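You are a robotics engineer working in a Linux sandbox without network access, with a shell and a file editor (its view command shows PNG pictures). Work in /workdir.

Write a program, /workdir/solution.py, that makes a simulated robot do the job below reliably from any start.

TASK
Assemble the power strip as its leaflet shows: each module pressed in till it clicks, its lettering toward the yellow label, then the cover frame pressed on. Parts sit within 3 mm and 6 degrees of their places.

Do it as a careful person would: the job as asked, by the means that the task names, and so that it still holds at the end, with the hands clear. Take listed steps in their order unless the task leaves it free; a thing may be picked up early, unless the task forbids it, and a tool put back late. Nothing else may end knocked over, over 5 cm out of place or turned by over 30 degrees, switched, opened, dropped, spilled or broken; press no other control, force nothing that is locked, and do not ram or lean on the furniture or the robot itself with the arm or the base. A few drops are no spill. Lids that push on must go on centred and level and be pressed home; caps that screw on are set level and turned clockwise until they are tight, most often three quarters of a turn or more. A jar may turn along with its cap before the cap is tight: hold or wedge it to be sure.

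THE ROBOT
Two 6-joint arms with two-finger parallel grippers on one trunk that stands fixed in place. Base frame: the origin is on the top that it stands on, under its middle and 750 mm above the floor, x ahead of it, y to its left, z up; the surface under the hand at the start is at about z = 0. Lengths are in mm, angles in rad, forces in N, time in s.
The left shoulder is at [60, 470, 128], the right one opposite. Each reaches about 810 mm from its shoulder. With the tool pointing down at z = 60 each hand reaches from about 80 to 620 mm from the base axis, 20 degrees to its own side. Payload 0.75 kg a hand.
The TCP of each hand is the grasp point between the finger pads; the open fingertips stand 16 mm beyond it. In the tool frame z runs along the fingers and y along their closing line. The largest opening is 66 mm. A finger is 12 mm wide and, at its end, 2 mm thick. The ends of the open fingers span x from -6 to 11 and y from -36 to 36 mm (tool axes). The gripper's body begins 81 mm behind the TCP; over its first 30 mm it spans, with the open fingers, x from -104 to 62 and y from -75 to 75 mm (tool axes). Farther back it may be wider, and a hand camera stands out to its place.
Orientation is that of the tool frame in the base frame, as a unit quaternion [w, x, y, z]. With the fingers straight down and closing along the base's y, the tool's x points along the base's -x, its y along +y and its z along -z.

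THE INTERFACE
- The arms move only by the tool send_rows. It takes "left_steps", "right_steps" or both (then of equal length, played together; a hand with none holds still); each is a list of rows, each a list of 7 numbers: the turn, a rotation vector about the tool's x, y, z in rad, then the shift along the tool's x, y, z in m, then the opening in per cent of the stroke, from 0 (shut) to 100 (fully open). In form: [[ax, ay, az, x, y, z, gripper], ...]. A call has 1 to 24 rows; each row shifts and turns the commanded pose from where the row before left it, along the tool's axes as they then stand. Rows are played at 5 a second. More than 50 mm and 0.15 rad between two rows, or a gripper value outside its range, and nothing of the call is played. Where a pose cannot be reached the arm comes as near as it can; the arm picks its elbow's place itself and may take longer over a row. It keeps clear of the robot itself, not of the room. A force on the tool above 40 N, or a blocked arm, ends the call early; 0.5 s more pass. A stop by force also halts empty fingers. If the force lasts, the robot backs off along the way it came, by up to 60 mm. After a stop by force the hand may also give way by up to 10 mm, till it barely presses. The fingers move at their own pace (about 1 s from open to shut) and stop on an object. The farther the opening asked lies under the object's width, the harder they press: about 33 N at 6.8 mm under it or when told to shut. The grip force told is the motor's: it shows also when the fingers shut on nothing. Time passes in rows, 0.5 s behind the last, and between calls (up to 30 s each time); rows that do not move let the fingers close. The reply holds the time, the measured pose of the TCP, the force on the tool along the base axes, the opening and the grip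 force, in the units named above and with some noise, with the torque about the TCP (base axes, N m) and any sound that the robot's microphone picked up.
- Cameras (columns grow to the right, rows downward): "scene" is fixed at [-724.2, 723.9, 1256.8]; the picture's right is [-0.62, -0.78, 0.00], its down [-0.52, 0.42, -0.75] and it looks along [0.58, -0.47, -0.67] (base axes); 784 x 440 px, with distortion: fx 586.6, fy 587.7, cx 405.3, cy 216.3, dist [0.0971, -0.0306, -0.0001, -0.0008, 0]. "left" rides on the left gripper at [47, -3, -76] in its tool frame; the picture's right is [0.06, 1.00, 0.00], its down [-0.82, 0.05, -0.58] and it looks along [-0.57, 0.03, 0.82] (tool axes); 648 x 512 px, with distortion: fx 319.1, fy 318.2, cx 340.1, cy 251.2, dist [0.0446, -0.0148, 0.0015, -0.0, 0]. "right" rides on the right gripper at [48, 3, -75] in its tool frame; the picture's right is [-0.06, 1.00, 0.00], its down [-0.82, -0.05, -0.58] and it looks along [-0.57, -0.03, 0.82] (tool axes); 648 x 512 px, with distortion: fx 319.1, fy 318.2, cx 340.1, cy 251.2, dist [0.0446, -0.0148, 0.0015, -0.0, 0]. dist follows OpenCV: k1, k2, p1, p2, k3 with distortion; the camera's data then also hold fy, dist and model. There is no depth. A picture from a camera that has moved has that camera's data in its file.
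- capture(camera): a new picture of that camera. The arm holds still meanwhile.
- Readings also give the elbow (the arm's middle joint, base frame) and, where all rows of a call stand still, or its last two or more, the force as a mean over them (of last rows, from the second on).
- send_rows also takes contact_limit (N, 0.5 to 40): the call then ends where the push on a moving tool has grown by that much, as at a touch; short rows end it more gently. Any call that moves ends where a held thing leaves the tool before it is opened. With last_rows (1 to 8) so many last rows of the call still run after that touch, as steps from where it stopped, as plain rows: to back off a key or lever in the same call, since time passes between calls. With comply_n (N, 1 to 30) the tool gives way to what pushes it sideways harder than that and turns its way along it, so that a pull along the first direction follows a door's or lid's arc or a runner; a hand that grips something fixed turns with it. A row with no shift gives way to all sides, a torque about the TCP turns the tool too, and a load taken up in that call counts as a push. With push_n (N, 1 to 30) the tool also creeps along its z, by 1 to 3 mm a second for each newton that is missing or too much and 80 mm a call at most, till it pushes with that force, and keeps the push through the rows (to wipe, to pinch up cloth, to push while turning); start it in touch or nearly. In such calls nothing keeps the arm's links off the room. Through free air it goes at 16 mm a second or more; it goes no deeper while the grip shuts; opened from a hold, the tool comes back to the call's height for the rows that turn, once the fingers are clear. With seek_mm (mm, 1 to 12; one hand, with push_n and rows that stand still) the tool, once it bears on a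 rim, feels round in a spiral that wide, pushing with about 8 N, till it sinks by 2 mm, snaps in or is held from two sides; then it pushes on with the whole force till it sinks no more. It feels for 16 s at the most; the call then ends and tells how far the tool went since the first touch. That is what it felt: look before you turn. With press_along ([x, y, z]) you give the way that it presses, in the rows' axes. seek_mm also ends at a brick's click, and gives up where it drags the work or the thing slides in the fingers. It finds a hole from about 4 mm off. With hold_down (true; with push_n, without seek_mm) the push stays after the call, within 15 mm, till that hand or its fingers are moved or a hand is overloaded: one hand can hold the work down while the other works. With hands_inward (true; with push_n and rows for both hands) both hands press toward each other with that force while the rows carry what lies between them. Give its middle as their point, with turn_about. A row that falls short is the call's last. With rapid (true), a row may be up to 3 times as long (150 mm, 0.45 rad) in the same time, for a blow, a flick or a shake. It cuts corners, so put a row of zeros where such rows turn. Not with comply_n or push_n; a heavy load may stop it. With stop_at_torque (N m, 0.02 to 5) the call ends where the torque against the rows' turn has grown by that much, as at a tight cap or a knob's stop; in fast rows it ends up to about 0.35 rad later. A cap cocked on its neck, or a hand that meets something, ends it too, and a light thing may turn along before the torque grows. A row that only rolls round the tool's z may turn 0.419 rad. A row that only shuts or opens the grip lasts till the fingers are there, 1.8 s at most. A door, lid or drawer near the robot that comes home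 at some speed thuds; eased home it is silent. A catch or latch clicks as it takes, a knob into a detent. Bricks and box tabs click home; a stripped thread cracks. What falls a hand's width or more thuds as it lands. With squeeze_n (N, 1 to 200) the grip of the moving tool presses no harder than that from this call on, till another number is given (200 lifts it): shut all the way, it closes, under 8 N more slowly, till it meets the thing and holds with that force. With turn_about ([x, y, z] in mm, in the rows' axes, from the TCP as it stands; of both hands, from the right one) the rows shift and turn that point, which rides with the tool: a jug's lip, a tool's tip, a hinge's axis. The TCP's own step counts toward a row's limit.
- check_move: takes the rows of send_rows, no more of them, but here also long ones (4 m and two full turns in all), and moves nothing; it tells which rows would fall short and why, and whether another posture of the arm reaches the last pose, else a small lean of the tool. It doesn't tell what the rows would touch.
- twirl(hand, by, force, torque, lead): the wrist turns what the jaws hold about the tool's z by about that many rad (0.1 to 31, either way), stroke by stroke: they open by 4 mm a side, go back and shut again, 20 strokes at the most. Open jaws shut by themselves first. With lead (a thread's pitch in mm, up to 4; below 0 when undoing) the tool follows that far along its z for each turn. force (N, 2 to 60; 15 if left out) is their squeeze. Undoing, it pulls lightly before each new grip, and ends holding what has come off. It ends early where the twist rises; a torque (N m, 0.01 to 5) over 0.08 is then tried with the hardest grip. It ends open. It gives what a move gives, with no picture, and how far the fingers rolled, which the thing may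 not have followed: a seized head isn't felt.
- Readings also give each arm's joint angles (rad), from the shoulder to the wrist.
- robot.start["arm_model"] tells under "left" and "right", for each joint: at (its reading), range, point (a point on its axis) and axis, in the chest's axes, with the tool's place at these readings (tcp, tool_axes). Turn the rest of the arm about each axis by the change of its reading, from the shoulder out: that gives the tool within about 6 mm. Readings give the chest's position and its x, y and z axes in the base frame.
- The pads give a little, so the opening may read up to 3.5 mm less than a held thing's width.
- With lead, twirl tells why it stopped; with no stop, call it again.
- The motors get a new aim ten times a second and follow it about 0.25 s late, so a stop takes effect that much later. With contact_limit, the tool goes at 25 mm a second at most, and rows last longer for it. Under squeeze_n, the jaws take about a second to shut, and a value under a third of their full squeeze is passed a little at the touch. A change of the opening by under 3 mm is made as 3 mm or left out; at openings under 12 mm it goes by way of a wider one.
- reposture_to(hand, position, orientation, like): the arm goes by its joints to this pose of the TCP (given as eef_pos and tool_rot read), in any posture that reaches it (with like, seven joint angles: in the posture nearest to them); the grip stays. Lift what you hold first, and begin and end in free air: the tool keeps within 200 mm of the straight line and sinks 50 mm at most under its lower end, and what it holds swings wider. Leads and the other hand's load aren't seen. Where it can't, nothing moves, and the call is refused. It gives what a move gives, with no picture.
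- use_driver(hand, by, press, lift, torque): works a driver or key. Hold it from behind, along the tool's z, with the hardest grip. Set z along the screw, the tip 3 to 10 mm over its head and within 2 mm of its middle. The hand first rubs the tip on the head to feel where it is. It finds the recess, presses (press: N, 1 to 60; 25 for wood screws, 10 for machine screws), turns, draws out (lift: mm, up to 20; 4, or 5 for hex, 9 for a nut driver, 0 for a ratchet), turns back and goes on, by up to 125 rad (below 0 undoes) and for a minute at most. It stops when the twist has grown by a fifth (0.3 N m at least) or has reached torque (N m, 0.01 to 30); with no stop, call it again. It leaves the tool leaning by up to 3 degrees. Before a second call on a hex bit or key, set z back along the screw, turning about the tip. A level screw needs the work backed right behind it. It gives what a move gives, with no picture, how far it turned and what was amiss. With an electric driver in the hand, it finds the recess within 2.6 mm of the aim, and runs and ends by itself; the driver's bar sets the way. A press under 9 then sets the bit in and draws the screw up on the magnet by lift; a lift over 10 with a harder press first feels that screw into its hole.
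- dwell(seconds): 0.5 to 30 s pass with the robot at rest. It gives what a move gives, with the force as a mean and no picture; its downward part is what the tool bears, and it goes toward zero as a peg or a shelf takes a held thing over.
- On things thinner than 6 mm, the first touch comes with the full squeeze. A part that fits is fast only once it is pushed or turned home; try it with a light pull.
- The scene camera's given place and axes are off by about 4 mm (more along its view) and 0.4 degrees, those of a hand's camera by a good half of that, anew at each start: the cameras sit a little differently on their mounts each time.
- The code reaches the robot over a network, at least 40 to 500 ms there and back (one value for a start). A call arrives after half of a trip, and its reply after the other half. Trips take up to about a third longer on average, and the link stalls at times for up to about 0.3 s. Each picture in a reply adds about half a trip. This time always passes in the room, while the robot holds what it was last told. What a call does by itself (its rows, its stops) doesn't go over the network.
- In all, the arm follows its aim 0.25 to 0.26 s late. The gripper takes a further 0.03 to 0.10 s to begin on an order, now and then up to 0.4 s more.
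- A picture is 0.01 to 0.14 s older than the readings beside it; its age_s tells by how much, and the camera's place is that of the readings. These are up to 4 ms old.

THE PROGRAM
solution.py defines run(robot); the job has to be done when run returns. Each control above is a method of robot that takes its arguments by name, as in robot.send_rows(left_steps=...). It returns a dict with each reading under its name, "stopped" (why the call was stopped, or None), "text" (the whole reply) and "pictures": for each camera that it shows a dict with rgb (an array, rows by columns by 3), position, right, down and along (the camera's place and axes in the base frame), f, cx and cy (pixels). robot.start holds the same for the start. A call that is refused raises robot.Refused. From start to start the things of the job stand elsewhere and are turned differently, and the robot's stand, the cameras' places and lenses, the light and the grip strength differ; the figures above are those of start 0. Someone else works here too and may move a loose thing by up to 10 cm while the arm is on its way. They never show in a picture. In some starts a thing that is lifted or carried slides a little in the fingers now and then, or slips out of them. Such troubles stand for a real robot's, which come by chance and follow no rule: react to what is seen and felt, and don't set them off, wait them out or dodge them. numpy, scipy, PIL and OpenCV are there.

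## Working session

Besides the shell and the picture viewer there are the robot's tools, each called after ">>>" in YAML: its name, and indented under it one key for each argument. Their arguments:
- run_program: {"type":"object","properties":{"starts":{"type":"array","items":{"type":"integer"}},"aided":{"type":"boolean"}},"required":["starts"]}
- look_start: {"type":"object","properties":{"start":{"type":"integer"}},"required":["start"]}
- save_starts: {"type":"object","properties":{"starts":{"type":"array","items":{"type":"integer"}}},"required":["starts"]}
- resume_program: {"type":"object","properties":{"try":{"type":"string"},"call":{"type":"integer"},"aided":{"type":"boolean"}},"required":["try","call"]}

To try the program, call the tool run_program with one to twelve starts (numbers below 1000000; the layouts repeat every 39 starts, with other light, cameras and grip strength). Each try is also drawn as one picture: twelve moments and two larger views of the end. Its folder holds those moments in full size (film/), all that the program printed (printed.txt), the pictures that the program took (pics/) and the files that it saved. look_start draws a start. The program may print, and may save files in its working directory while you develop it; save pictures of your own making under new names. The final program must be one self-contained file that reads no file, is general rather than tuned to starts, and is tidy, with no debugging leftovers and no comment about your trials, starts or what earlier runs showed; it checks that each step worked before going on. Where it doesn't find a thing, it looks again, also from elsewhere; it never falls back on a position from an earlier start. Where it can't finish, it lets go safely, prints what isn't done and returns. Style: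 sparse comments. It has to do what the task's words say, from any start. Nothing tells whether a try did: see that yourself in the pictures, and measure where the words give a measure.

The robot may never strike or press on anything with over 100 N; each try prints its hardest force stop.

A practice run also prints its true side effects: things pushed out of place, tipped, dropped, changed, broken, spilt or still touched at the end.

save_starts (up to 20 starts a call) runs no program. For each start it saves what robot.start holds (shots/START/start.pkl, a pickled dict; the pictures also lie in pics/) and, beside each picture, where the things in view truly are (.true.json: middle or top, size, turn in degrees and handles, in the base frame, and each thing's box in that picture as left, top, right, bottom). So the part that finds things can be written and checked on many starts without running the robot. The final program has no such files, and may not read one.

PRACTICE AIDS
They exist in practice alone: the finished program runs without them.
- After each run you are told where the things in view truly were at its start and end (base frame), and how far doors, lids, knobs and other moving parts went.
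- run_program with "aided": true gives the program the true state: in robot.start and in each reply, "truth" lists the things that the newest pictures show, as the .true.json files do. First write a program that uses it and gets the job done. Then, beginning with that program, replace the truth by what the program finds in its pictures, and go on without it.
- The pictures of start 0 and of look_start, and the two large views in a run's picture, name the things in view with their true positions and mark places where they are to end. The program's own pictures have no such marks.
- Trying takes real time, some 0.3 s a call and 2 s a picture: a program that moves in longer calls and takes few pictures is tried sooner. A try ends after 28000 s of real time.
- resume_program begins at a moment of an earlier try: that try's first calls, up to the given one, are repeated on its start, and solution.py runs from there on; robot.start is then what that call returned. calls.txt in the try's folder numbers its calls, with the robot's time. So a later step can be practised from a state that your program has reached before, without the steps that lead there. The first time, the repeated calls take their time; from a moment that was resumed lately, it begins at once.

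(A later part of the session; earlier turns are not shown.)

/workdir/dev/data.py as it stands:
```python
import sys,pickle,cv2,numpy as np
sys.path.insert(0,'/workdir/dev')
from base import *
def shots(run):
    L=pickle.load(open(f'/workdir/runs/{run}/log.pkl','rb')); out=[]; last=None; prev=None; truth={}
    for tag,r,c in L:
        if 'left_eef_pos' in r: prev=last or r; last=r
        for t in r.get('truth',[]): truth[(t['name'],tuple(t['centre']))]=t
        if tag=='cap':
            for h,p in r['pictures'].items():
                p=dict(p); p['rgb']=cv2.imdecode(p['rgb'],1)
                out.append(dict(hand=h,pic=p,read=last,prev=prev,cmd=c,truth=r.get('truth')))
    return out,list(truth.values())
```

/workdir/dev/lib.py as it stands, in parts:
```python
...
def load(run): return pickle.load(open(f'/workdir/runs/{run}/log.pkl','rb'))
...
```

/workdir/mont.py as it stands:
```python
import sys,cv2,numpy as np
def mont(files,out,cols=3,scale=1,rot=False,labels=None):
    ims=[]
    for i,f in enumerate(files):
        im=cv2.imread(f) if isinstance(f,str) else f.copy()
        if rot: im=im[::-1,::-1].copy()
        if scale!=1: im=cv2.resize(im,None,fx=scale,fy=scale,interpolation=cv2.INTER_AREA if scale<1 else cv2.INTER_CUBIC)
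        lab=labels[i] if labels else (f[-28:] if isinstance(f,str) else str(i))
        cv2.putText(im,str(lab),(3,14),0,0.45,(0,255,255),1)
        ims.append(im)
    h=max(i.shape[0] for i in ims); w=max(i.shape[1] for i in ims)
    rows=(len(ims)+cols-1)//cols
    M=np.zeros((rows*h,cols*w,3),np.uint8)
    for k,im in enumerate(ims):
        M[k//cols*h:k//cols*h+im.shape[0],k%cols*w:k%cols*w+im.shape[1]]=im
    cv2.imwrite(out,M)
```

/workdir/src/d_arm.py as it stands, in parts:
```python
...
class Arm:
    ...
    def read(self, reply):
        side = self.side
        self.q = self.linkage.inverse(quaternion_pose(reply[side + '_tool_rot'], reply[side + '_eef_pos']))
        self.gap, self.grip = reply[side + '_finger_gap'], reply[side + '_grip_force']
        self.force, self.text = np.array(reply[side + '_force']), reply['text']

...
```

```bash
cd /workdir && cat src/f_find.py src/g_calibrate.py src/h_world.py
```

```text
CELL = 3.0
PLAN_X, PLAN_Y = np.meshgrid(np.arange(-180, 700, CELL), np.arange(-660, 660, CELL), indexing='ij')
LOOSE = spread(4, 15)
LYING = [EYE, turn('y', 90), turn('x', 90)]
HALF_TURNS = [EYE] + [turn(axis, 180) for axis in 'xyz']


def from_above(view, camera, height):
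    """The table as the view shows it on the plan's grid: 1 for bare, -1 for covered, 0 for unseen."""
    points = apply(inv(camera), np.dstack([PLAN_X, PLAN_Y, np.full_like(PLAN_X, height)]))
    shown = view.shows(points) & (np.linalg.norm(points, axis=2) < 2 * (camera[2, 3] - height))
    return (2 * view.sample(view.tones['table'], view.project(points)) - 1).astype(np.float32) * shown


def best_match(plan, zones, yaws, span):
    """Where the plan best fits zones: functions of a thing's x and y, with their signs and weights."""
    rows, columns = np.nonzero(plan)
    if not len(rows):
        return 0, EYE
    crop = np.s_[rows.min():rows.max() + 1, columns.min():columns.max() + 1]
    gx, gy = np.mgrid[-span:span + 1:CELL, -span:span + 1:CELL]
    best = 0, EYE
    for yaw in yaws:
        c, s = np.cos(np.radians(yaw)), np.sin(np.radians(yaw))
        score = 1
        for zone, sign, weight in zones:
            kernel = zone(c * gx + s * gy, c * gy - s * gx).astype(np.float32)
            response = cv2.filter2D(plan[crop], -1, kernel * (sign / kernel.sum()), borderType=cv2.BORDER_CONSTANT)
            score = score * np.maximum(response, 0) ** weight
        score = cv2.blur(score, (3, 3))
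        at = np.unravel_index(score.argmax(), score.shape)
        if score[at] > best[0]:
            best = score[at], shift(PLAN_X[crop][at], PLAN_Y[crop][at], 0) @ turn('z', yaw)
    return best


def within(x, y, length, width):
    return (abs(x) <= length / 2) & (abs(y) <= width / 2)


STRIP_ZONES = {
    'housing': [(lambda x, y: within(x, y, 254, 62), -1, 1),
                (lambda x, y: within(x, y, 320, 116) & ~within(x, y, 262, 74), 1, 1)],
    'cover': [(lambda x, y: within(x, y, 250, 59) & ~within(x, y, 232, 43), -1, 1),
              (lambda x, y: within(x, y, 290, 90) & ~within(x, y, 258, 68), 1, 0.5),
              (lambda x, y: within(x, y, 220, 26), 1, 0.5)]}


def find_strip(view, camera, kind, others=()):
    """The fit of the housing or the cover where the view best shows such a bar; None if it shows none."""
    height = SIZE[kind][2] / 2
    score, where = best_match(from_above(view, camera, height), STRIP_ZONES[kind], range(0, 180, 5), 171)
    if score < 0.08:
        return None
    fits = []
    for scale in (1.0, 0.95, 1.05):
        seen = inv(camera) @ raised(where, height)
        seen[:3, 3] *= scale
        for _ in range(3):
            fit = view.track(MODELS[kind], seen, LOOSE, 14, others)
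            fits.append(view.track(MODELS[kind], fit.seen, LOOSE, 0, others))
            seen = fits[-1].seen @ turn('z', 180)
        if max(fit.quality for fit in fits) > 0.85:
            break
    return max(fits, key=lambda fit: fit.merit)


def find_leaflet(plan):
    """The middle of the leaflet's foot, a long straight edge of the bare table that faces the robot."""
    half = LEAFLET_WIDTH / 2
    zones = [(lambda x, y: within(x - 45, y, 90, LEAFLET_WIDTH), -1, 1),
             (lambda x, y: within(x - 9, y, 18, LEAFLET_WIDTH), -1, 1),
             (lambda x, y: within(x + 10, y, 18, LEAFLET_WIDTH), 1, 1),
             (lambda x, y: within(x - 20, abs(y) - half - 16, 80, 30), 1, 0.3)]
    return best_match(plan * (PLAN_X > 150), zones, range(-30, 31), 264)


def outline(view, kind, seen, only=slice(None)):
    points = corners(np.array(SIZE[kind]) - 0.8)[only]
    return cv2.convexHull(view.project(apply(seen, points)).astype(np.float32))[:, 0]


def fill(shape, polygon):
    return cv2.fillConvexPoly(np.zeros(shape, np.uint8), np.round(polygon * 8).astype(np.int32), 1, shift=3) > 0


def find_modules(view, camera, kind, taken=(), others=()):
    """Fits for the blobs of the module's colour that lie on the table; taken: outlines to pass over."""
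    mask = (view.tones[kind] > 0.5) & (view.mask == 0)
    for polygon in taken:
        mask &= ~fill(mask.shape, polygon)
    pixel = view.focal[0] / camera[2, 3]

    def disc(mm):
        return cv2.getStructuringElement(cv2.MORPH_ELLIPSE, (int(mm * pixel) | 1,) * 2)

    mask = cv2.morphologyEx(mask.astype(np.uint8), cv2.MORPH_CLOSE, disc(3))
    cv2.drawContours(mask, [c for c in cv2.findContours(mask, cv2.RETR_LIST, cv2.CHAIN_APPROX_SIMPLE)[0]
                            if cv2.contourArea(c) < (15 * pixel) ** 2], -1, 1, -1)
    count, labels, stats, centres = cv2.connectedComponentsWithStats(cv2.morphologyEx(mask, cv2.MORPH_OPEN, disc(11)))
    fits = []
    for k in range(1, count):
        x, y, w, h, area = stats[k]
        depth = apply(inv(camera), view.onto_plane(camera, centres[k], 13))[0, 2]
        if not (250 < area * (depth / view.focal[0]) ** 2 < 5000 and depth < 2 * camera[2, 3]):
            continue
        pad = int(14 * pixel)
        origin = np.maximum([x - pad, y - pad], 0)
        crop = np.s_[origin[1]:y + h + pad, origin[0]:x + w + pad]
        blob, shown = labels[crop] == k, view.mask[crop] == 0
        rim = shown & (cv2.dilate(blob.astype(np.uint8), disc(22)) > cv2.dilate(blob.astype(np.uint8), disc(7)))
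        if not rim.any() or view.tones['table'][crop][rim].mean() < 0.35:
            continue
        guesses = []
        for lying, yaw, whole in itertools.product(LYING, range(0, 180, 10), {True, kind != 'white'}):
            where = resting(kind, turn('z', yaw) @ lying)
            where[:3, 3] = view.onto_plane(camera, centres[k], where[2, 3])[0]
            polygon = outline(view, kind, inv(camera) @ where, whole | (apply(lying, corners(1))[:, 2] > 0))
            moments = cv2.moments(polygon)
            offset = centres[k] - np.array([moments['m10'], moments['m01']]) / moments['m00']
            drawn = fill(blob.shape, polygon + offset - origin) & shown
            where[:3, 3] = view.onto_plane(camera, centres[k] + offset, where[2, 3])[0]
            guesses.append(((drawn & blob).sum() / (drawn | blob).sum(), (up_axis(where), whole), where))
        guesses.sort(key=lambda guess: guess[0])
        for overlap, (axis, _), where in {guess[1]: guess for guess in guesses}.values():
            if overlap > max(0.62, guesses[-1][0] - 0.1):
                fits.append(view.track(BLANKS[kind], inv(camera) @ where, spread(2, 10), 6, others, axis))
    return fits


def find_face(view, kind, seen, others=()):
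    """The fit of a module turned the way that shows its marks; None if they cannot be told."""
    turns = [a @ b for a in HALF_TURNS for b in ([EYE] if kind == 'blue' else [EYE, turn('z', 90)])]
    trials = []
    for way in turns:
        if view.face_match(kind, seen @ way) is not None:
            fit = view.track(MODELS[kind], seen @ way, spread(1.5, 4), 0, others)
            trials.append((view.face_match(kind, fit.seen) or 0, fit))
    trials.sort(key=lambda trial: -trial[0])
    if len(trials) > 1 and trials[0][0] > 0.35 and trials[0][0] > trials[1][0] + 0.12:
        return trials[0][1]
    return None


OFFSET_SPREAD = np.radians([1.5, 1.0, 1.0, 2.5, 2.5, 3.0])
PLAY_OF_JOINTS = spread(0.25, 0.6)


def fit_mount(view):
    """Where the camera sits on the hand, from the fingers' outline; None if that is unclear."""
    mask, view.mask = view.mask, np.zeros_like(view.mask)
    fits = [view.track(finger_model(view.gap), inv(shift(0, 0, z) @ view.arm.given_mount), spread(0.3, 3), 28)
            for z in (0, -4, 4, -8, 8)]
    view.mask = mask
    best = max(fits, key=lambda fit: fit.quality)
    return inv(best.seen) if best.quality > 0.8 else None


class Landmark:
    """A place where a part lies or lay on the table."""

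    def __init__(self, kind, where):
        self.kind, self.pose, self.sightings = kind, resting(kind, where), []

    def add(self, view, fit):
        ray = adjoint(inv(fit.seen))[:, 3:] @ fit.seen[:3, 3] * (0.012 if self.kind in ORDER else 0.002)
        doubt = adjoint(inv(fit.seen)) @ PLAY_OF_JOINTS @ adjoint(inv(fit.seen)).T + np.outer(ray, ray)
        if self.kind in ORDER:
            doubt += spread(2, 0.3)
        self.sightings.append((view.arm, view.q, fit.seen, fit.information @ np.linalg.inv(np.eye(6) + doubt @ fit.information)))


def calibrate(arms, landmarks, rounds=2):
    """Adjust the arms' joint offsets and the landmarks till the sightings agree."""
    size = 12 + 3 * len(landmarks)
    prior = np.r_[np.tile(OFFSET_SPREAD ** -2.0, 2), np.tile([1e-2, 1e-6, 1e-6], len(landmarks))]
    for left in range(rounds)[::-1]:
        H = np.diag(prior)
        g = np.r_[-prior[:12] * np.r_[arms[0].offsets, arms[1].offsets], np.zeros(size - 12)]
        for k, mark in enumerate(landmarks):
            to_part = adjoint(inv(mark.pose))
            slide = to_part @ adjoint(shift(*mark.pose[:3, 3]))[:, 2:5]
            for arm, q, seen, weight in mark.sightings:
                error = to_vec(inv(mark.pose) @ arm.linkage.forward(q + arm.offsets) @ arm.mount @ seen)
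                J = np.c_[-to_part @ arm.linkage.twists(q + arm.offsets), slide]
                J_weight = J.T @ weight / (1 + error @ weight @ error / (12 * 4 ** max(left - 1, 0)))
                index = np.r_[6 * arms.index(arm) + np.arange(6), 12 + 3 * k + np.arange(3)]
                H[np.ix_(index, index)] += J_weight @ J
                g[index] += J_weight @ error
        step = np.linalg.solve(H, g)
        for k, arm in enumerate(arms):
            arm.offsets = arm.offsets + step[6 * k:6 * k + 6]
        for mark, (yaw, x, y) in zip(landmarks, step[12:].reshape(-1, 3)):
            mark.pose = pose(spins(2, yaw)[:3, :3] @ mark.pose[:3, :3], mark.pose[:3, 3] + [x, y, 0])


class Part:
    """A part lies on the table (mark), rides on a carrier (an arm or the housing), or is missing."""

    def __init__(self, kind):
        self.kind, self.size = kind, SIZE[kind]
        self.mark = self.carrier = self.offset = self.last_seen = None
        self.faced = False

    @property
    def missing(self):
        return self.mark is None and self.carrier is None

    @property
    def pose(self):
        if self.carrier is None:
            return self.mark.pose
        return (self.carrier.tool if isinstance(self.carrier, Arm) else self.carrier.pose) @ self.offset

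    @property
    def model(self):
        return MODELS[self.kind] if self.faced or self.kind not in ORDER else BLANKS[self.kind]

    def ride(self, carrier, offset):
        self.mark, self.carrier, self.offset = None, carrier, offset

    def lose(self):
        self.last_seen = self.last_seen if self.missing else self.pose
        self.mark = self.carrier = None
        self.faced = False


def grounded(view, kind, seen):
    """The resting pose on the line of sight to what was seen."""
    camera = view.camera
    T = camera @ seen
    height = resting(kind, T)[2, 3]
    T[:3, 3] = camera[:3, 3] + (T[:3, 3] - camera[:3, 3]) * (height - camera[2, 3]) / (T[2, 3] - camera[2, 3])
    return resting(kind, T)


def looks_like(view, kind, seen):
    """Whether the part's colour shows where it is taken to be."""
    if kind in ORDER:
        inside = fill(view.mask.shape, outline(view, kind, seen)) & (view.mask == 0)
        return inside.any() and view.tones[kind][inside].mean() > 0.3
    x, y, z = np.array(SIZE[kind]) / 2
    bare = []
    for lines in ((4 - y, y - 4), (-6, 6)):
        points = apply(seen, [(a, b, z) for a in np.linspace(4 - x, x - 4, 60) for b in lines])
        points = view.project(points[view.shows(points)])
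        bare.append(view.sample(view.tones['table'], points).mean() if len(points) else np.nan)
    return bare[0] < 0.5 and (bare[1] > 0.35) == (kind == 'cover')


class World:
    """What is known of the table, kept up to date from the hand cameras' views."""

    def __init__(self, arms):
        self.arms, self.landmarks, self.leaflet = arms, [], None
        self.housing, self.cover = Part('housing'), Part('cover')
        self.modules = [Part(kind) for kind, _ in BAYS]
        self.parts = [self.housing, self.cover] + self.modules

    def lay(self, part, where):
        part.mark, part.carrier = Landmark(part.kind, where), None
        self.landmarks = [mark for mark in self.landmarks if mark.sightings] + [part.mark]

    def placed(self):
        return [part for part in self.parts if not part.missing
                and not (part.carrier is self.housing and self.housing.missing)]

    def solids(self, *left_out):
        feet = [shift(325, y, 0) for y in (-400, 0, 400)] if self.leaflet is None else [self.leaflet]
        return (robot_solids(self.arms) + [leaflet_solid(foot) for foot in feet]
                + [Solid(part.pose, part.size) for part in self.placed()
                   if part not in left_out and not isinstance(part.carrier, Arm)])

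    def hiding(self, camera, part):
        """The boxes, in the camera's frame, that may hide the part."""
        boxes = [(other.pose, other.size) for other in self.placed() if other is not part and other.kind != 'cover'
                 and not (other is self.housing and part.kind == 'cover')]
        if part is not self.cover and self.cover in self.placed():
            boxes += [(self.cover.pose @ shift(*(a + b) / 2), b - a) for a, b in MODELS['cover'].solids]
        if self.leaflet is not None:
            solid = leaflet_solid(self.leaflet)
            boxes.append((inv(solid.inverse), 2 * solid.half))
        return [(inv(camera) @ where, size) for where, size in boxes]

    def in_view(self, view, part, where):
        seen = inv(view.camera) @ where
        share = len(view.visible(part.model, seen, self.hiding(view.camera, part))) \
            / max(part.model.facing(inv(seen)[:3, 3]).sum(), 1)
        return share > (0.7 if part.kind in ORDER else 0.2) and distance(seen, EYE) < 560

    def confirm(self, view, part, where, reach=6):
        """The part's fit if the view shows it at about that place, else None."""
        others, expected = self.hiding(view.camera, part), inv(view.camera) @ where
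        far = distance(expected, EYE)
        fits = [view.track(part.model, expected, spread(2, 6), r, others, up_axis(where)) for r in (0, reach)]
        fit = max(fits, key=lambda fit: fit.merit)
        found = view.camera @ fit.seen
        sound = (fit.quality > 0.5 and angle(inv(levelled(found)) @ found) < (9 if part.kind in ORDER else 4)
                 and abs(found[2, 3] - where[2, 3]) < 4 + 0.04 * far and looks_like(view, part.kind, fit.seen))
        return fit if sound else None

    def note(self, view, part, fit):
        where = grounded(view, part.kind, fit.seen)
        if part.missing or distance(where, part.pose) > 3 + 0.02 * distance(fit.seen, EYE):
            self.lay(part, where)
        part.mark.add(view, fit)

    def recognise(self, view, part, fit):
        """Tell which way round the module lies, if the view shows its marks."""
        fit = find_face(view, part.kind, fit.seen, self.hiding(view.camera, part))
        if fit:
            part.faced = True
            self.lay(part, grounded(view, part.kind, fit.seen))
            part.mark.add(view, fit)

    def see(self, view, wanted=None):
        """Update the loose parts that the view shows; gives their fits."""
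        fits = {}
        for part in self.parts:
            if part.mark and self.in_view(view, part, part.pose):
                fit = self.confirm(view, part, part.pose, 20 if part is wanted else 6)
                if fit:
                    fits[part] = fit
                    self.note(view, part, fit)
                    if part.kind in ORDER and not part.faced:
                        self.recognise(view, part, fit)
        calibrate(self.arms, self.landmarks)
        return fits

    def candidates(self, view, part):
        """Places where the view may show the missing part."""
        camera, others = view.camera, self.hiding(view.camera, part)
        if part.kind not in ORDER:
            fit = find_strip(view, camera, part.kind, others)
            fits = [fit] if fit else []
        else:
            known = [other for other in self.placed() if other.kind == part.kind]
            taken = [outline(view, part.kind, inv(camera) @ other.pose) for other in known
                     if apply(inv(camera), other.pose[:3, 3])[2] > 40]
            fits = find_modules(view, camera, part.kind, taken, others)
        places = [grounded(view, part.kind, fit.seen) for fit in fits if fit.quality > 0.5]
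        if part.kind not in ORDER:
            places += [where @ turn('z', 180) for where in places]
        return places

    def search(self, views):
        """Find the missing parts: of the places that one view suggests, the one that all views bear out best."""
        for kind in ['housing', 'cover'] + ORDER:
            missing = [part for part in self.parts if part.kind == kind and part.missing]
            if not missing:
                continue
            places, rated = [], []
            for where in (where for view in views for where in self.candidates(view, missing[0])):
                if not any(distance(where, other) < 2.5 and angle(inv(where) @ other) < 2 for other in places):
                    places.append(where)
            for where in places:
                shown = [view for view in views if self.in_view(view, missing[0], where)]
                fits = [(view, self.confirm(view, missing[0], where)) for view in shown]
                fits = [(view, fit) for view, fit in fits if fit]
                if fits:
                    merit = sum((fit.quality - 0.45) * fit.count ** 0.5 for _, fit in fits)
                    rated.append((merit * len(fits) / len(shown), where, fits))
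            rated.sort(key=lambda entry: -entry[0])
            for _, where, fits in rated:
                if missing and self.has_room(missing[0], where):
                    part = missing.pop(0)
                    self.lay(part, where)
                    for view, fit in fits:
                        part.mark.add(view, fit)
                    calibrate(self.arms, self.landmarks)
                    for view, fit in sorted(fits, key=lambda entry: distance(entry[1].seen, EYE)):
                        if kind in ORDER and not part.faced:
                            self.recognise(view, part, fit)

    def has_room(self, part, where):
        points = apply(where, corners(np.array(part.size) * [0.6, 0.3, 0]))
        return all(solid.distance(np.vstack([points, where[:3, 3]])).min() > 0 for solid in self.solids(part)
                   if self.leaflet is not None or solid.bound < 200)

    def get_bearings(self, views):
        """A first calibration from the housing and the cover, then the leaflet's place."""
        for part in (self.housing, self.cover):
            found = [(view, find_strip(view, view.camera, part.kind)) for view in views]
            found = [(view, fit, view.camera @ fit.seen) for view, fit in found
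                     if fit and fit.quality > 0.7 and looks_like(view, part.kind, fit.seen)]
            groups = [[(view, fit) for view, fit, other in found if distance(where, other) < 90
                       and angle(inv(where) @ other) < 15] for _, _, where in found]
            if groups:
                group = max(groups, key=lambda group: sum((fit.quality - 0.6) * fit.count for _, fit in group))
                self.lay(part, group[0][0].camera @ group[0][1].seen)
                for view, fit in group:
                    part.mark.add(view, fit)
                calibrate(self.arms, self.landmarks, 6)
                part.lose()
        plans = np.array([from_above(view, view.camera, 0) for view in views])
        self.bare = plans.sum(0) / np.maximum((plans != 0).sum(0), 1).astype(np.float32)
        score, foot = find_leaflet(self.bare)
        if score > 0.1:
            self.leaflet = foot
```

```bash
cd /workdir && cat src/i_plan.py src/j_job.py dev/ex5.py dev/trace.py dev/hook.py dev/lib.py
```

```text
HOVER = 42.0
MAX_TILT = 53
WAYS_UP = [EYE, turn('x', 180)] + [turn(axis, degrees) for axis in 'xy' for degrees in (90, -90)]


def grasp_set(kind):
    """Tool poses in the part's frame."""
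    grasps = []
    for side in (0, 180):
        fingers = turn('z', side) @ shift(*-TIP)
        if kind == 'cover':
            grasps += [shift(x, 0, -1.5) @ turn('y', 180 + tilt) @ fingers
                       for x in range(-60, 61, 20) for tilt in (0, -12, 12, -25, 25)]
            continue
        for across, quarter, tilt in itertools.product((EYE, turn('z', 90), turn('x', 90)), range(0, 360, 90),
                                                       (0, 12, 25, 38, 45, 52, 65, 78)):
            grasps.append(across @ turn('y', quarter + tilt) @ shift(0, 0, -4) @ fingers)
    return np.array(grasps)


def grip_width(kind, grasp):
    return SIZE[kind][int(np.argmax(abs(grasp[:3, 1])))]


def open_gap(kind, grasp):
    return min(grip_width(kind, grasp) + 18, STROKE)


def tilt_of(tools):
    return np.degrees(np.arccos(np.clip(-tools[..., 2, 2], -1, 1)))


def effort(arm, tools, rise=HOVER):
    """A cost for working at these tool poses; infinite where they or the way down to them are out of reach."""
    low, high = arm.posture(tools), arm.posture(raised(tools, rise))
    reached = arm.allows(low) & arm.allows(high) & (abs(low - high).max(-1) < 1)
    stretch = np.maximum(1.0 - np.minimum(low, high)[..., 2], 0)
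    return np.where(reached, (tilt_of(tools) / 45) ** 2 + 2 * stretch ** 2 + 0.02 * abs(low[..., 5]), np.inf)


def crowding(arm, tools, spheres, solids, rise=HOVER):
    """A cost for the hand's nearness to things on the way down to these tool poses."""
    room = np.min([clearance(arm, arm.posture(raised(tools, z)), spheres, solids, table=False) for z in (0, rise / 2, rise)], 0)
    return np.where((room > 2) & (clearance(arm, arm.posture(tools), spheres, []) > 1.5),
                    np.maximum(1 - room / 14, 0) ** 2 * 1.5, np.inf)


def free_places(world, part):
    """Resting poses on bare table, with room around them."""
    solids = world.solids(part)
    spots = np.array([(x, y, 10.0) for x in range(90, 400, 20) for y in range(-360, 361, 20)])
    room = np.min([solid.distance(spots) for solid in solids], 0)
    bare = cv2.erode(world.bare, np.ones((25, 25), np.uint8))
    cell = np.rint((spots[:, :2] - [PLAN_X[0, 0], PLAN_Y[0, 0]]) / CELL).astype(int)
    room[(bare[cell[:, 0], cell[:, 1]] < 0) & (np.min([abs(spots[:, 1]) - 240, spots[:, 0] - 190], 0) > 0)] = 0
    room = np.minimum(room, 90) - 0.02 * abs(spots[:, 1])
    chosen = []
    while room.max() > 38 and len(chosen) < 30:
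        chosen.append(spots[room.argmax()])
        room[np.linalg.norm(spots - chosen[-1], axis=1) < 65] = 0
    ways = WAYS_UP[:1] if part.kind == 'cover' else WAYS_UP
    places = [resting(part.kind, shift(*spot) @ turn('z', yaw) @ way)
              for spot in chosen for way in ways for yaw in range(0, 360, 15 if part.kind == 'cover' else 30)]
    if part.kind == 'cover':
        rim = load_spheres(EYE, part.size)[:, :3]
        places = [T for T in places if min(solid.distance(apply(T, rim)).min() for solid in solids) > 12]
    return places


def plan_move(world, part, goal, detours=True):
    """The cheapest chain of picks and puts that takes the part to the goal.

    Gives its cost and its first step: the arm, the grasp, and where to put the part (None for the goal).
    """
    grasps, solids = grasp_set(part.kind), world.solids(part)
    places = np.array([part.pose, goal] + (free_places(world, part) if detours else []))
    upward = places[:, 2, :3]
    usable = (upward @ grasps[:, :3, 2].T < -np.cos(np.radians(MAX_TILT))) & (abs(upward @ grasps[:, :3, 1].T) < 0.2)
    usable[1] &= abs(grasps[:, 1, 1]) > 0.9
    p, g = np.nonzero(usable)
    cost = np.full((len(places), 2, len(grasps)), np.inf)
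    for a, arm in enumerate(world.arms):
        cost[p, a, g] = effort(arm, places[p] @ grasps[g])
    cost[1] *= 2.5
    cost[2:] += np.where(places[2:, 2, 3] > 15, 1.0, 0)[:, None, None]
    # The camera should look along the housing, and see the part's face.
    ahead = goal @ grasps @ shift(-70, 0, 0)
    cost[1] += abs(apply(inv(world.housing.pose), ahead[:, :3, 3])[:, 0]) / 400
    cost[1] += (grasps @ world.arms[0].mount)[:, 2, 3] < 55
    cost += abs(grasps[:, 0, 3] + grasps[:, 0, :3] @ TIP) / 60 * (part.kind == 'cover')
    gaps = np.array([open_gap(part.kind, grasp) for grasp in grasps])
    checked = set()
    while True:
        togo = np.where(np.arange(len(places)) == 1, 0, np.inf)
        for _ in range(4):
            holding = (cost + togo[:, None, None]).min(0)
            togo = np.minimum(togo, (cost + holding).min((1, 2)) + 2)
        if not np.isfinite(togo[0]):
            return np.inf, None
        chain, steps = [0], []
        while chain[-1] != 1 and len(chain) < 6:
            a, g = np.unravel_index((cost[chain[-1]] + holding).argmin(), holding.shape)
            chain.append(int((cost[:, a, g] + togo).argmin()))
            steps.append((world.arms[a], grasps[g], None if chain[-1] == 1 else places[chain[-1]]))
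        if checked.issuperset(chain):
            return togo[0], steps[0]
        for p in set(chain) - checked:
            checked.add(p)
            for (a, arm), gap in itertools.product(enumerate(world.arms), set(gaps)):
                g = np.flatnonzero(np.isfinite(cost[p, a]) & (gaps == gap))
                if len(g):
                    cost[p, a, g] += crowding(arm, places[p] @ grasps[g], hand_spheres(gap), solids)


def plan_look(world, target, facing=None, avoid=(), distances=(170, 240)):
    """The arm and tool pose for a clear look at a point, from the side that facing points to if given."""
    solids, spheres, options = world.solids(), hand_spheres(STROKE), []
    boxes = [Solid(where, size) for where, size in world.hiding(EYE, None)] + robot_solids(world.arms)
    boxes = [box for box in boxes if box.distance(target) > 1]
    for arm in world.arms:
        tools = []
        for yaw, tilt, off_axis, far in itertools.product(range(0, 360, 15), (-20, 0, 20), (12, 38), distances):
            T = pointing_down(0, 0, 0, yaw, tilt)
            sight = turn('y', -off_axis)[:3, 2] * far
            tools.append(shift(*target - apply(T, arm.mount[:3, 3] + sight)) @ T)
        tools = np.array(tools)
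        q, eyes = arm.posture(tools), (tools @ arm.mount)[:, :3, 3]
        far = np.linalg.norm(eyes - target, axis=1)
        back = (eyes - target) / far[:, None]
        cost = far / 200 + 0.15 * abs(q - arm.q).sum(1) - 3 * back @ (UP if facing is None else facing)
        for eye in avoid:
            cost += 3 * np.exp(-(np.linalg.norm(eyes - eye, axis=1) / 90) ** 2)
        sights = target + back[:, None] * np.linspace(22, 170, 20)[:, None]
        good = arm.allows(q) & (back[:, 2] > 0.55) & (np.min([box.distance(sights).min(1) for box in boxes], 0) > 5)
        good[good] = clearance(arm, q[good], spheres, solids) > 18
        options += [(c, arm, T) for c, T in zip(cost[good], tools[good])]
    if not options:
        raise Failed('there is no place to look from')
    return min(options, key=lambda option: option[0])[1:]


# Poses for a first look round: x, y toward the arm's own side, z, yaw, tilt. The last is where an arm waits.
SURVEY = [(220, 160, 270, 75, 20), (140, 80, 270, 0, 20), (260, 280, 270, -90, 20),
          (340, 240, 270, -165, 20), (180, 360, 270, 0, 20)]


def seat(bay):
    """Where the module of that bay, or the cover (None), ends up in the housing's frame."""
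    top = SIZE['housing'][2] / 2
    if bay is None:
        return shift(0, 0, top + SIZE['cover'][2] / 2)
    kind, x = BAYS[bay]
    return shift(x, 0, top - BAY_DEPTH + SIZE[kind][2] / 2)


class Job:
    def __init__(self, robot):
        self.arms = [Arm(robot, side) for side in ('left', 'right')]
        self.world = World(self.arms)
        self.busy = set(self.arms)

    def load(self, arm):
        return next((part for part in self.world.parts if part.carrier is arm), None)

    def move(self, arm, postures, **options):
        stopped = arm.follow(postures, **options)
        if stopped:
            raise Failed(f'the {arm.side} arm stopped: {stopped}')

    def swing_to(self, arm, target):
        spheres, part = hand_spheres(arm.gap), self.load(arm)
        if part:
            spheres = np.vstack([spheres, load_spheres(part.offset, part.size)])
        route = find_route(arm, arm.posture(target), spheres, self.world.solids())
        if route is None:
            raise Failed(f'the {arm.side} arm has no clear way')
        for q in route:
            self.move(arm, arm.swing(q))

    def survey_pose(self, arm, k):
        x, y, z, yaw, tilt = SURVEY[k]
        return pointing_down(x, y * arm.sign, z, yaw * arm.sign, tilt)

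    def park(self, arm):
        if arm in self.busy:
            self.swing_to(arm, self.survey_pose(arm, -1))
            self.busy.remove(arm)

    def travel(self, arm, target):
        self.park(self.arms[1 - self.arms.index(arm)])
        self.busy.add(arm)
        self.swing_to(arm, target)

    def look_round(self):
        views = []
        for arm in self.arms:
            arm.set_gap(STROKE)
            for k in range(len(SURVEY)):
                self.travel(arm, self.survey_pose(arm, k))
                views.append(arm.look())
            self.busy.remove(arm)
        return views

    def begin(self):
        for arm in self.arms:
            self.move(arm, arm.line(shift(min(300 - arm.tool[0, 3], 0), 0, 0) @ arm.tool, 40))
            self.park(arm)
        views = self.look_round()
        for arm in self.arms:
            mounts = (fit_mount(view) for view in views if view.arm is arm)
            arm.mount = next((mount for mount in mounts if mount is not None), arm.mount)
        for view in views:
            view.mask_fingers(inv(view.arm.mount), view.gap)
        self.world.get_bearings(views)
        self.world.search(views)

    def inspect(self, part):
        """Look closely at a module till it is clear which way round it lies."""
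        views = []
        for attempt in range(4):
            where = part.last_seen if part.missing else part.pose
            flat = up_axis(where) == 2
            facing = None if flat else where[:3, 2] * np.sign(where[:3, 2] @ views[-1].camera[:3, 2] if views else 1)
            arm, tool = plan_look(self.world, where[:3, 3], facing, [view.camera[:3, 3] for view in views])
            arm.set_gap(STROKE)
            self.travel(arm, tool)
            views.append(arm.look())
            self.world.see(views[-1], part)
            if not part.faced:
                part.lose()
                self.world.search(views)
            if part.faced:
                return
        raise Failed('cannot see the face')

    def pick(self, arm, part, grasp):
        planned, width = part.pose, grip_width(part.kind, grasp)
        arm.set_gap(open_gap(part.kind, grasp))
        self.travel(arm, raised(planned @ grasp, HOVER))
        view = arm.look()
        fit = self.world.see(view, part).get(part)
        if not fit:
            part.lose()
            raise Failed(f'the {part.kind} part is not where it was')
        where = grounded(view, part.kind, fit.seen)
        self.move(arm, arm.line(raised(where @ grasp, 22), 15))
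        arm.settle(raised(where @ grasp, 20), 1.5)
        self.move(arm, arm.line(where @ grasp, 8))
        arm.settle(where @ grasp, 1.2)
        arm.set_gap(0)
        part.ride(arm, inv(arm.tool) @ where)
        self.move(arm, arm.line(raised(arm.tool, HOVER + 8), 15))
        self.check_hold(arm.look(), part)

    def check_hold(self, view, part):
        arm = view.arm
        fit = view.track(part.model, inv(arm.mount) @ part.offset, spread(5, 5), 16)
        fit = view.track(part.model, fit.seen, spread(5, 5))
        if fit.quality < 0.5:
            raise Failed('lost hold')
        part.offset = arm.mount @ fit.seen

    def release(self, arm, part):
        arm.set_gap(min(grip_width(part.kind, inv(part.offset)) + 14, STROKE))

    def put(self, arm, part, place):
        self.travel(arm, raised(place @ inv(part.offset), HOVER))
        self.check_hold(arm.look(), part)
        self.move(arm, arm.line(raised(place @ inv(part.offset), 12), 15))
        self.move(arm, arm.line(place @ inv(part.offset), 5))
        arm.settle(place @ inv(part.offset), 1.2, 2)
        self.release(arm, part)
        self.world.lay(part, part.pose)
        self.move(arm, arm.line(raised(arm.tool, HOVER + 8), 15))

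    def sight_housing(self, view):
        housing = self.world.housing
        fit = self.world.see(view, housing).get(housing)
        return view.camera @ fit.seen if fit else housing.pose

    def insert(self, arm, part, place):
        housing = self.world.housing
        self.travel(arm, raised(housing.pose @ place @ inv(part.offset), HOVER + 6))
        for height in (18, 17):
            view = arm.look()
            self.check_hold(view, part)
            home = self.sight_housing(view) @ place
            target = home @ shift(0, 0, height) @ inv(part.offset)
            self.move(arm, arm.line(target, 10))
            arm.settle(target, 0.7)
        self.move(arm, arm.line(home @ shift(0, 0, 6 if part.kind != 'cover' else 2) @ inv(part.offset), 3))
        arm.look()
        self.release(arm, part)
        part.ride(housing, place)
        self.move(arm, arm.line(raised(arm.tool, 30), 15))
        arm.look()

def run(robot):
    robot=Logger(robot)
    try:
        J=Job(robot); W=J.world; J.begin()
        for bay in (0,1,3,2,4,5,None):
            k=BAYS[bay][0] if bay is not None else 'cover'
            for n in range(4):
                ps=[p for p in W.parts if p.kind==k and p.mark]
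                for p in ps:
                    if not p.faced and k!='cover': J.inspect(p)
                c,(a,g,d),p=min(((*plan_move(W,p,raised(W.housing.pose@seat(bay),6)),p) for p in ps),key=lambda e:e[0])
                say(k,bay,a.side,'tilt',tilt_of(p.pose@g).round(),'direct',d is None)
                J.pick(a,p,g)
                if d is None: break
                J.put(a,p,d)
            J.insert(a,p,seat(bay)); tell(robot,[k[:2]])
            if bay is None: break
            a.set_gap(0)
            top=p.pose@shift(0,0,13)
            R=a.tool
            T=pointing_down(*top[:3,3],np.degrees(np.arctan2(-R[0,1],R[1,1])))@shift(*-TIP)
            if not a.allows(a.posture(raised(T,25))): T=pose(R[:3,:3],top[:3,3])@shift(*-TIP)
            J.travel(a,raised(T,30)); a.follow(a.line(raised(T,10),8)); a.settle(raised(T,9),1)
            for F in (5,12,20,30):
                a.send([np.zeros(6)]*6,push_n=F,press_along=[float(x) for x in -a.tool[2,:3]]); say('   off',dv(inv(T)@a.tool))
            a.follow(a.line(raised(T,45),15)); a.set_gap(66); a.look(); tell(robot,[k[:2],'st'])
    except Exception: say(traceback.format_exc())
    robot.save(); open('out.txt','w').write('\n'.join(OUT))
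def traced(cls, name, after):
    f=getattr(cls,name)
    def g(self,*a,**k):
        r=f(self,*a,**k); after(self,r,*a,**k); return r
    setattr(cls,name,g)
OUT=[]
def say(*a): OUT.append(' '.join(str(x) for x in a))
def dv(T): return (to_vec(T)*[57.3,57.3,57.3,1,1,1]).round(1)
def _send(a,r,rows,**k):
    n=notes(a.text)
    if n or r or k: say('  #%d'%(len(a.robot.log)-1),a.side[0],k,r,n,'F',a.force,'z %.1f'%a.tool[2,3])
traced(Arm,'send',_send)
traced(Arm,'settle',lambda a,r,T,*k: say('  #%d settle'%(len(a.robot.log)-1),r,dv(inv(T)@a.tool),'F',a.force))
traced(Arm,'set_gap',lambda a,r,g,**k: say('  gap',g,a.gap,a.grip))
_ch=Job.check_hold
def ch(s,view,part):
    o=part.offset; r=_ch(s,view,part); say('  #%d hold'%(len(view.arm.robot.log)-1),dv(inv(o)@part.offset)); return r
Job.check_hold=ch
traced(World,'see',lambda w,r,v,*k: say('  see',' '.join('%s%.2f'%(p.kind[0],f.quality) for p,f in r.items())))
def tell(robot,kinds):
    say('  truth',[(t['name'][:2],t['centre'],t['yaw'],t['tilt']) for t in robot.truth or [] if t['name'][:2] in kinds and 'yaw' in t])
import pickle, traceback, time
np.set_printoptions(precision=2, suppress=True, linewidth=170)
class Logger:
    def __init__(s, robot):
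        s.r=robot; s.start=robot.start; s.Refused=robot.Refused; s.log=[('start',{},s.pack(robot.start))]; s.last=robot.start; s.truth=robot.start.get('truth')
    def pack(s, r):
        r=dict(r)
        if r.get('pictures'):
            r['pictures']={c:{k:(cv2.imencode('.png',v)[1] if k=='rgb' else v) for k,v in p.items()} for c,p in r['pictures'].items()}
        return r
    def __getattr__(s, name):
        def call(**kw):
            r=getattr(s.r,name)(**kw); s.log.append((name,kw,s.pack(r)))
            if 'time_s' in r and 'left_eef_pos' in r: s.last=r
            if r.get('truth'): s.truth=r['truth']
            return r
        return call
    def save(s): pickle.dump(s.log,open('log.pkl','wb'))
def notes(text): return [l for l in text.split('\n') if not l.startswith(('left_','right_','chest','time_s')) and 'joints allow' not in l]
import sys,glob,pickle
exec(''.join(open(f).read() for f in sorted(glob.glob('/workdir/src/[a-z]_*.py'))))
sys.path.insert(0,'/workdir'); sys.path.insert(0,'/workdir/dev')
from mont import mont
from data import shots
np.set_printoptions(precision=2,suppress=True,linewidth=170)
def bgr(v,s=1): return cv2.resize((255*(v.rgb[...,::-1]/255.)**.6).astype(np.uint8),None,fx=s,fy=s,interpolation=cv2.INTER_CUBIC)
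def draw(v,model,seen,im=None,s=1,col=(0,0,255),others=()):
    if im is None: im=bgr(v,s)
    i=v.visible(model,seen,others)
    for x,y in (v.project(apply(seen,model.points[i]))+.5)*s-.5: cv2.circle(im,(int(round(x)),int(round(y))),1 if s>1.5 else 0,col,-1)
    return im
def tpose(t):
    T=shift(*t['centre'])@turn('z',t['yaw'])
    return T@turn('y',90) if t['tilt'] else T
def kind(t):
    return {'st':'housing','wh':'white','or':'orange','bl':'blue','co':'cover','po':'leaflet'}.get(t['name'][:2])
import json
class FakeRobot:
    def __init__(s,st): s.start=pickle.load(open(f'/workdir/shots/{st}/start.pkl','rb'))
def layout(st):
    T={}
    for c in ['scene','left','right']:
        for t in json.load(open(f'/workdir/shots/{st}/pics/000_{c}.true.json'))['things']:
            if 'size' in t and kind(t): T[(t['name'],tuple(t['centre']))]=t
    return list(T.values())
def leaflet_foot(t): return shift(*t['centre'][:2],0)@turn('z',t['yaw']+90)@shift(-96.5,0,0)
def unpack(r):
    r=dict(r)
    if r.get('pictures'): r['pictures']={c:{k:(cv2.imdecode(v,1) if k=='rgb' else v) for k,v in p.items()} for c,p in r['pictures'].items()}
    return r
def load(run): return pickle.load(open(f'/workdir/runs/{run}/log.pkl','rb'))
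def views(run):
    "arms and the hand views of a logged run"
    L=load(run)
    class R: start=unpack(L[0][2])
    arms={s:Arm(R,s) for s in ('left','right')}; V=[]
    for i,(n,kw,r) in enumerate(L):
        if 'left_eef_pos' in r:
            for a in arms.values(): a.read(r)
        if n=='capture' and kw['camera']!='scene':
            R.capture=staticmethod(lambda camera: unpack(r)); v=arms[kw['camera']].look(); v.call=i; v.truth=r.get('truth'); V.append(v)
    return list(arms.values()),V
RUNS8=[f'008_start{s}' for s in (0,1,3,5,8,11,13,15,22,25,26,27)]
```

View /workdir/runs/009_start4/film.png

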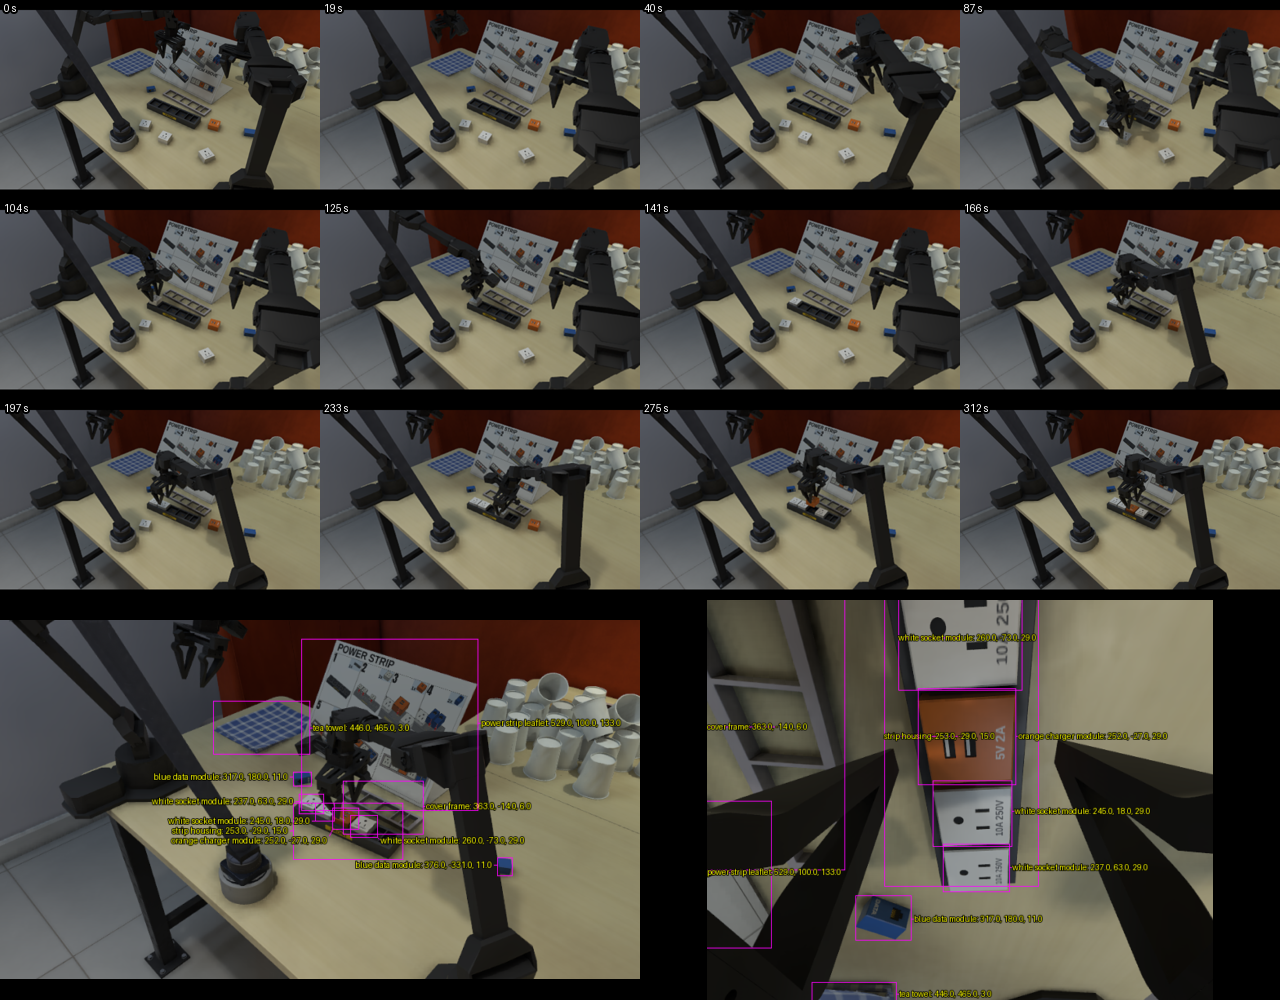

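```bash
cd /workdir && ls runs/009_start4 runs/009_start4/pics | head -80; cat runs/009_start2/out.txt | cut -c1-200; cat runs/009_start4/printed.txt; tail -3 runs/009_start4/calls.txt | cut -c1-200
```

```text
runs/009_start4:
calls.txt
film
film.png
log.pkl
out.txt
pics
printed.txt
solution.py

runs/009_start4/pics:
000_left.json
000_left.png
000_right.json
000_right.png
000_scene.json
000_scene.png
009_left.json
009_left.png
011_left.json
011_left.png
014_left.json
014_left.png
016_left.json
016_left.png
020_left.json
020_left.png
024_right.json
024_right.png
026_right.json
026_right.png
029_right.json
029_right.png
031_right.json
031_right.png
035_right.json
035_right.png
039_left.json
039_left.png
052_left.json
052_left.png
054_left.json
054_left.png
062_left.json
062_left.png
069_left.json
069_left.png
073_left.json
073_left.png
085_left.json
085_left.png
090_right.json
090_right.png
100_right.json
100_right.png
103_right.json
103_right.png
110_right.json
110_right.png
118_right.json
118_right.png
122_right.json
122_right.png
134_right.json
134_right.png
139_right.json
139_right.png
146_right.json
146_right.png
148_right.json
148_right.png
155_right.json
155_right.png
163_right.json
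163_right.png
167_right.json
167_right.png
181_right.json
181_right.png
184_right.json
  gap 66.0 65.9 0.1
  gap 66.0 65.9 0.1
white 0 right tilt 0.0 direct True
  gap 60 60.1 0.1
  see h0.66 w0.80 b0.74
Traceback (most recent call last):
  File "solution.py", line 1433, in run
    J.pick(a,p,g)
    ~~~~~~^^^^^^^
  File "solution.py", line 1322, in pick
    raise Failed(f'the {part.kind} part is not where it was')
<run_path>.Failed: the white part is not where it was
194 310.2 s send_rows
195 312.0 s send_rows
196 312.1 s capture
```

```bash
cd /workdir && cat > dev/t23.py <<'E'
exec(open('/workdir/dev/lib.py').read())
L=load('009_start4')
for i in list(range(49,68))+list(range(93,100))+list(range(134,140)):
    n,kw,r=L[i]
    s='left' if i<70 else 'right'
    if n=='send_rows': print(i,len(kw.get(s+'_steps',[])),'%.1f'%r['time_s'],r[s+'_eef_pos'],r[s+'_force'],r[s+'_finger_gap'])
    else: print(i,n,[(t['name'][:2],t['centre'],t['tilt']) for t in r['truth'] if t['name'][:2]=='wh'and t['centre'][2]>20])
print(L[66][2]['text']); print(L[66][2].keys())
E
python3 dev/t23.py | cut -c1-220
```

```text
49 3 109.2 [238.2, 71.5, 64.7] [3.1, -7.0, -5.3] 40.8
50 capture [('wh', [236.0, 63.0, 46.0], 1)]
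51 3 111.1 [240.6, 71.0, 64.7] [-3.6, 7.9, 1.1] 40.8
52 3 112.4 [238.0, 69.9, 63.1] [0.0, 2.4, 2.7] 40.8
53 3 113.6 [238.2, 70.1, 63.0] [4.3, -10.3, -1.4] 40.8
54 3 114.8 [238.4, 70.5, 63.1] [4.0, -9.1, -3.5] 40.8
55 6 116.6 [239.6, 72.0, 55.9] [0.9, 0.1, 9.3] 40.8
56 capture [('wh', [237.0, 64.0, 38.0], 2)]
57 2 118.1 [237.9, 71.9, 53.4] [1.9, -2.3, 4.8] 55.8
58 5 119.7 [237.1, 71.4, 81.6] [-0.3, -0.7, -8.0] 55.8
59 capture [('wh', [237.0, 64.0, 38.0], 2)]
60 2 121.5 [237.1, 70.3, 83.7] [-1.2, 0.2, -6.3] 0.0
61 4 122.9 [240.1, 67.5, 87.9] [-5.4, 11.3, -2.4] 0.0
62 5 124.6 [238.1, 66.4, 65.6] [1.5, -2.4, 5.7] 0.0
63 6 126.4 [237.5, 65.9, 63.5] [0.7, -2.1, 9.3] 0.0
64 6 128.2 [237.3, 64.9, 62.4] [1.8, -3.8, 16.9] 0.0
65 6 130.0 [237.5, 64.8, 60.9] [-1.1, 2.1, 22.5] 0.0
66 6 131.8 [238.8, 66.2, 56.7] [0.3, 5.0, 35.1] 0.0
67 5 133.4 [234.5, 66.6, 78.9] [0.8, -1.5, -7.3] 0.0
93 3 169.4 [241.2, 19.8, 63.9] [-1.6, -4.7, -3.2] 40.8
94 3 170.6 [240.3, 21.0, 66.1] [-5.3, -12.2, -2.3] 40.8
95 3 171.8 [241.8, 21.0, 66.5] [-4.5, -11.0, -0.3] 40.8
96 3 173.1 [240.5, 20.6, 64.0] [-1.2, -2.8, 2.2] 40.8
97 6 174.9 [240.7, 20.6, 56.1] [0.4, 2.4, 8.8] 40.8
98 capture [('wh', [237.0, 63.0, 29.0], 0), ('wh', [245.0, 18.0, 38.0], 1)]
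99 2 176.3 [240.4, 21.0, 52.8] [0.5, 0.4, 4.6] 55.8
134 3 226.7 [257.8, -70.9, 64.9] [3.5, 5.7, -5.0] 40.8
135 3 227.9 [258.0, -69.8, 65.9] [1.8, 2.0, -6.5] 40.8
136 3 229.2 [258.1, -67.9, 68.9] [-1.5, -0.7, -6.8] 40.8
137 7 231.2 [257.7, -69.3, 59.8] [-0.7, -2.2, 7.0] 40.8
138 capture [('wh', [237.0, 63.0, 29.0], 0), ('wh', [245.0, 18.0, 29.0], 0), ('wh', [260.0, -73.0, 39.0], 2)]
139 2 232.6 [257.4, -68.8, 58.7] [0.3, -0.8, 3.4] 55.8
time_s: 131.8
left_eef_pos: [238.8, 66.2, 56.7]
left_tool_rot: [-0.004, 0.63, 0.777, -0.005]
left_force: [0.3, 5.0, 35.1]
left_mean force: [-1.05, 3.96, 31.11]
left_wrist_torque: [0.71, 0.23, 0.04]
left_finger_gap: 0.0
left_grip_force: 25.3
left_joint angles: [1.147, 0.393, 0.0, 1.611, 0.016, 1.141, -0.223]
left_elbow: [130.1, 314.9, 381.9]
right_eef_pos: [177.9, -361.0, 268.7]
right_tool_rot: [-0.174, -0.001, 0.985, 0.005]
right_force: [0.4, -0.1, 0.5]
right_mean force: [0.39, 0.33, -0.04]
right_wrist_torque: [-0.02, -0.01, 0.01]
right_finger_gap: 66.0
right_grip_force: 0.0
right_joint angles: [0.524, -0.471, 0.0, 1.929, 0.197, 1.979, 0.571]
right_elbow: [-12.0, -512.0, 421.8]
left joints allow a turn about the tool's z of: [2.793, -3.142]
chest position: [0.0, -0.0, 128.3]
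chest axes: [[1.0, 0.0, 0.0003], [0.0, 1.0, 0.0001], [-0.0003, -0.0001, 1.0]]
heard: snap
dict_keys(['stopped', 'text', 'time_s', 'left_eef_pos', 'left_tool_rot', 'left_force', 'left_mean force', 'left_wrist_torque', 'left_finger_gap', 'left_grip_force', 'left_joint angles', 'left_elbow', 'right_eef_pos', 'ri
```

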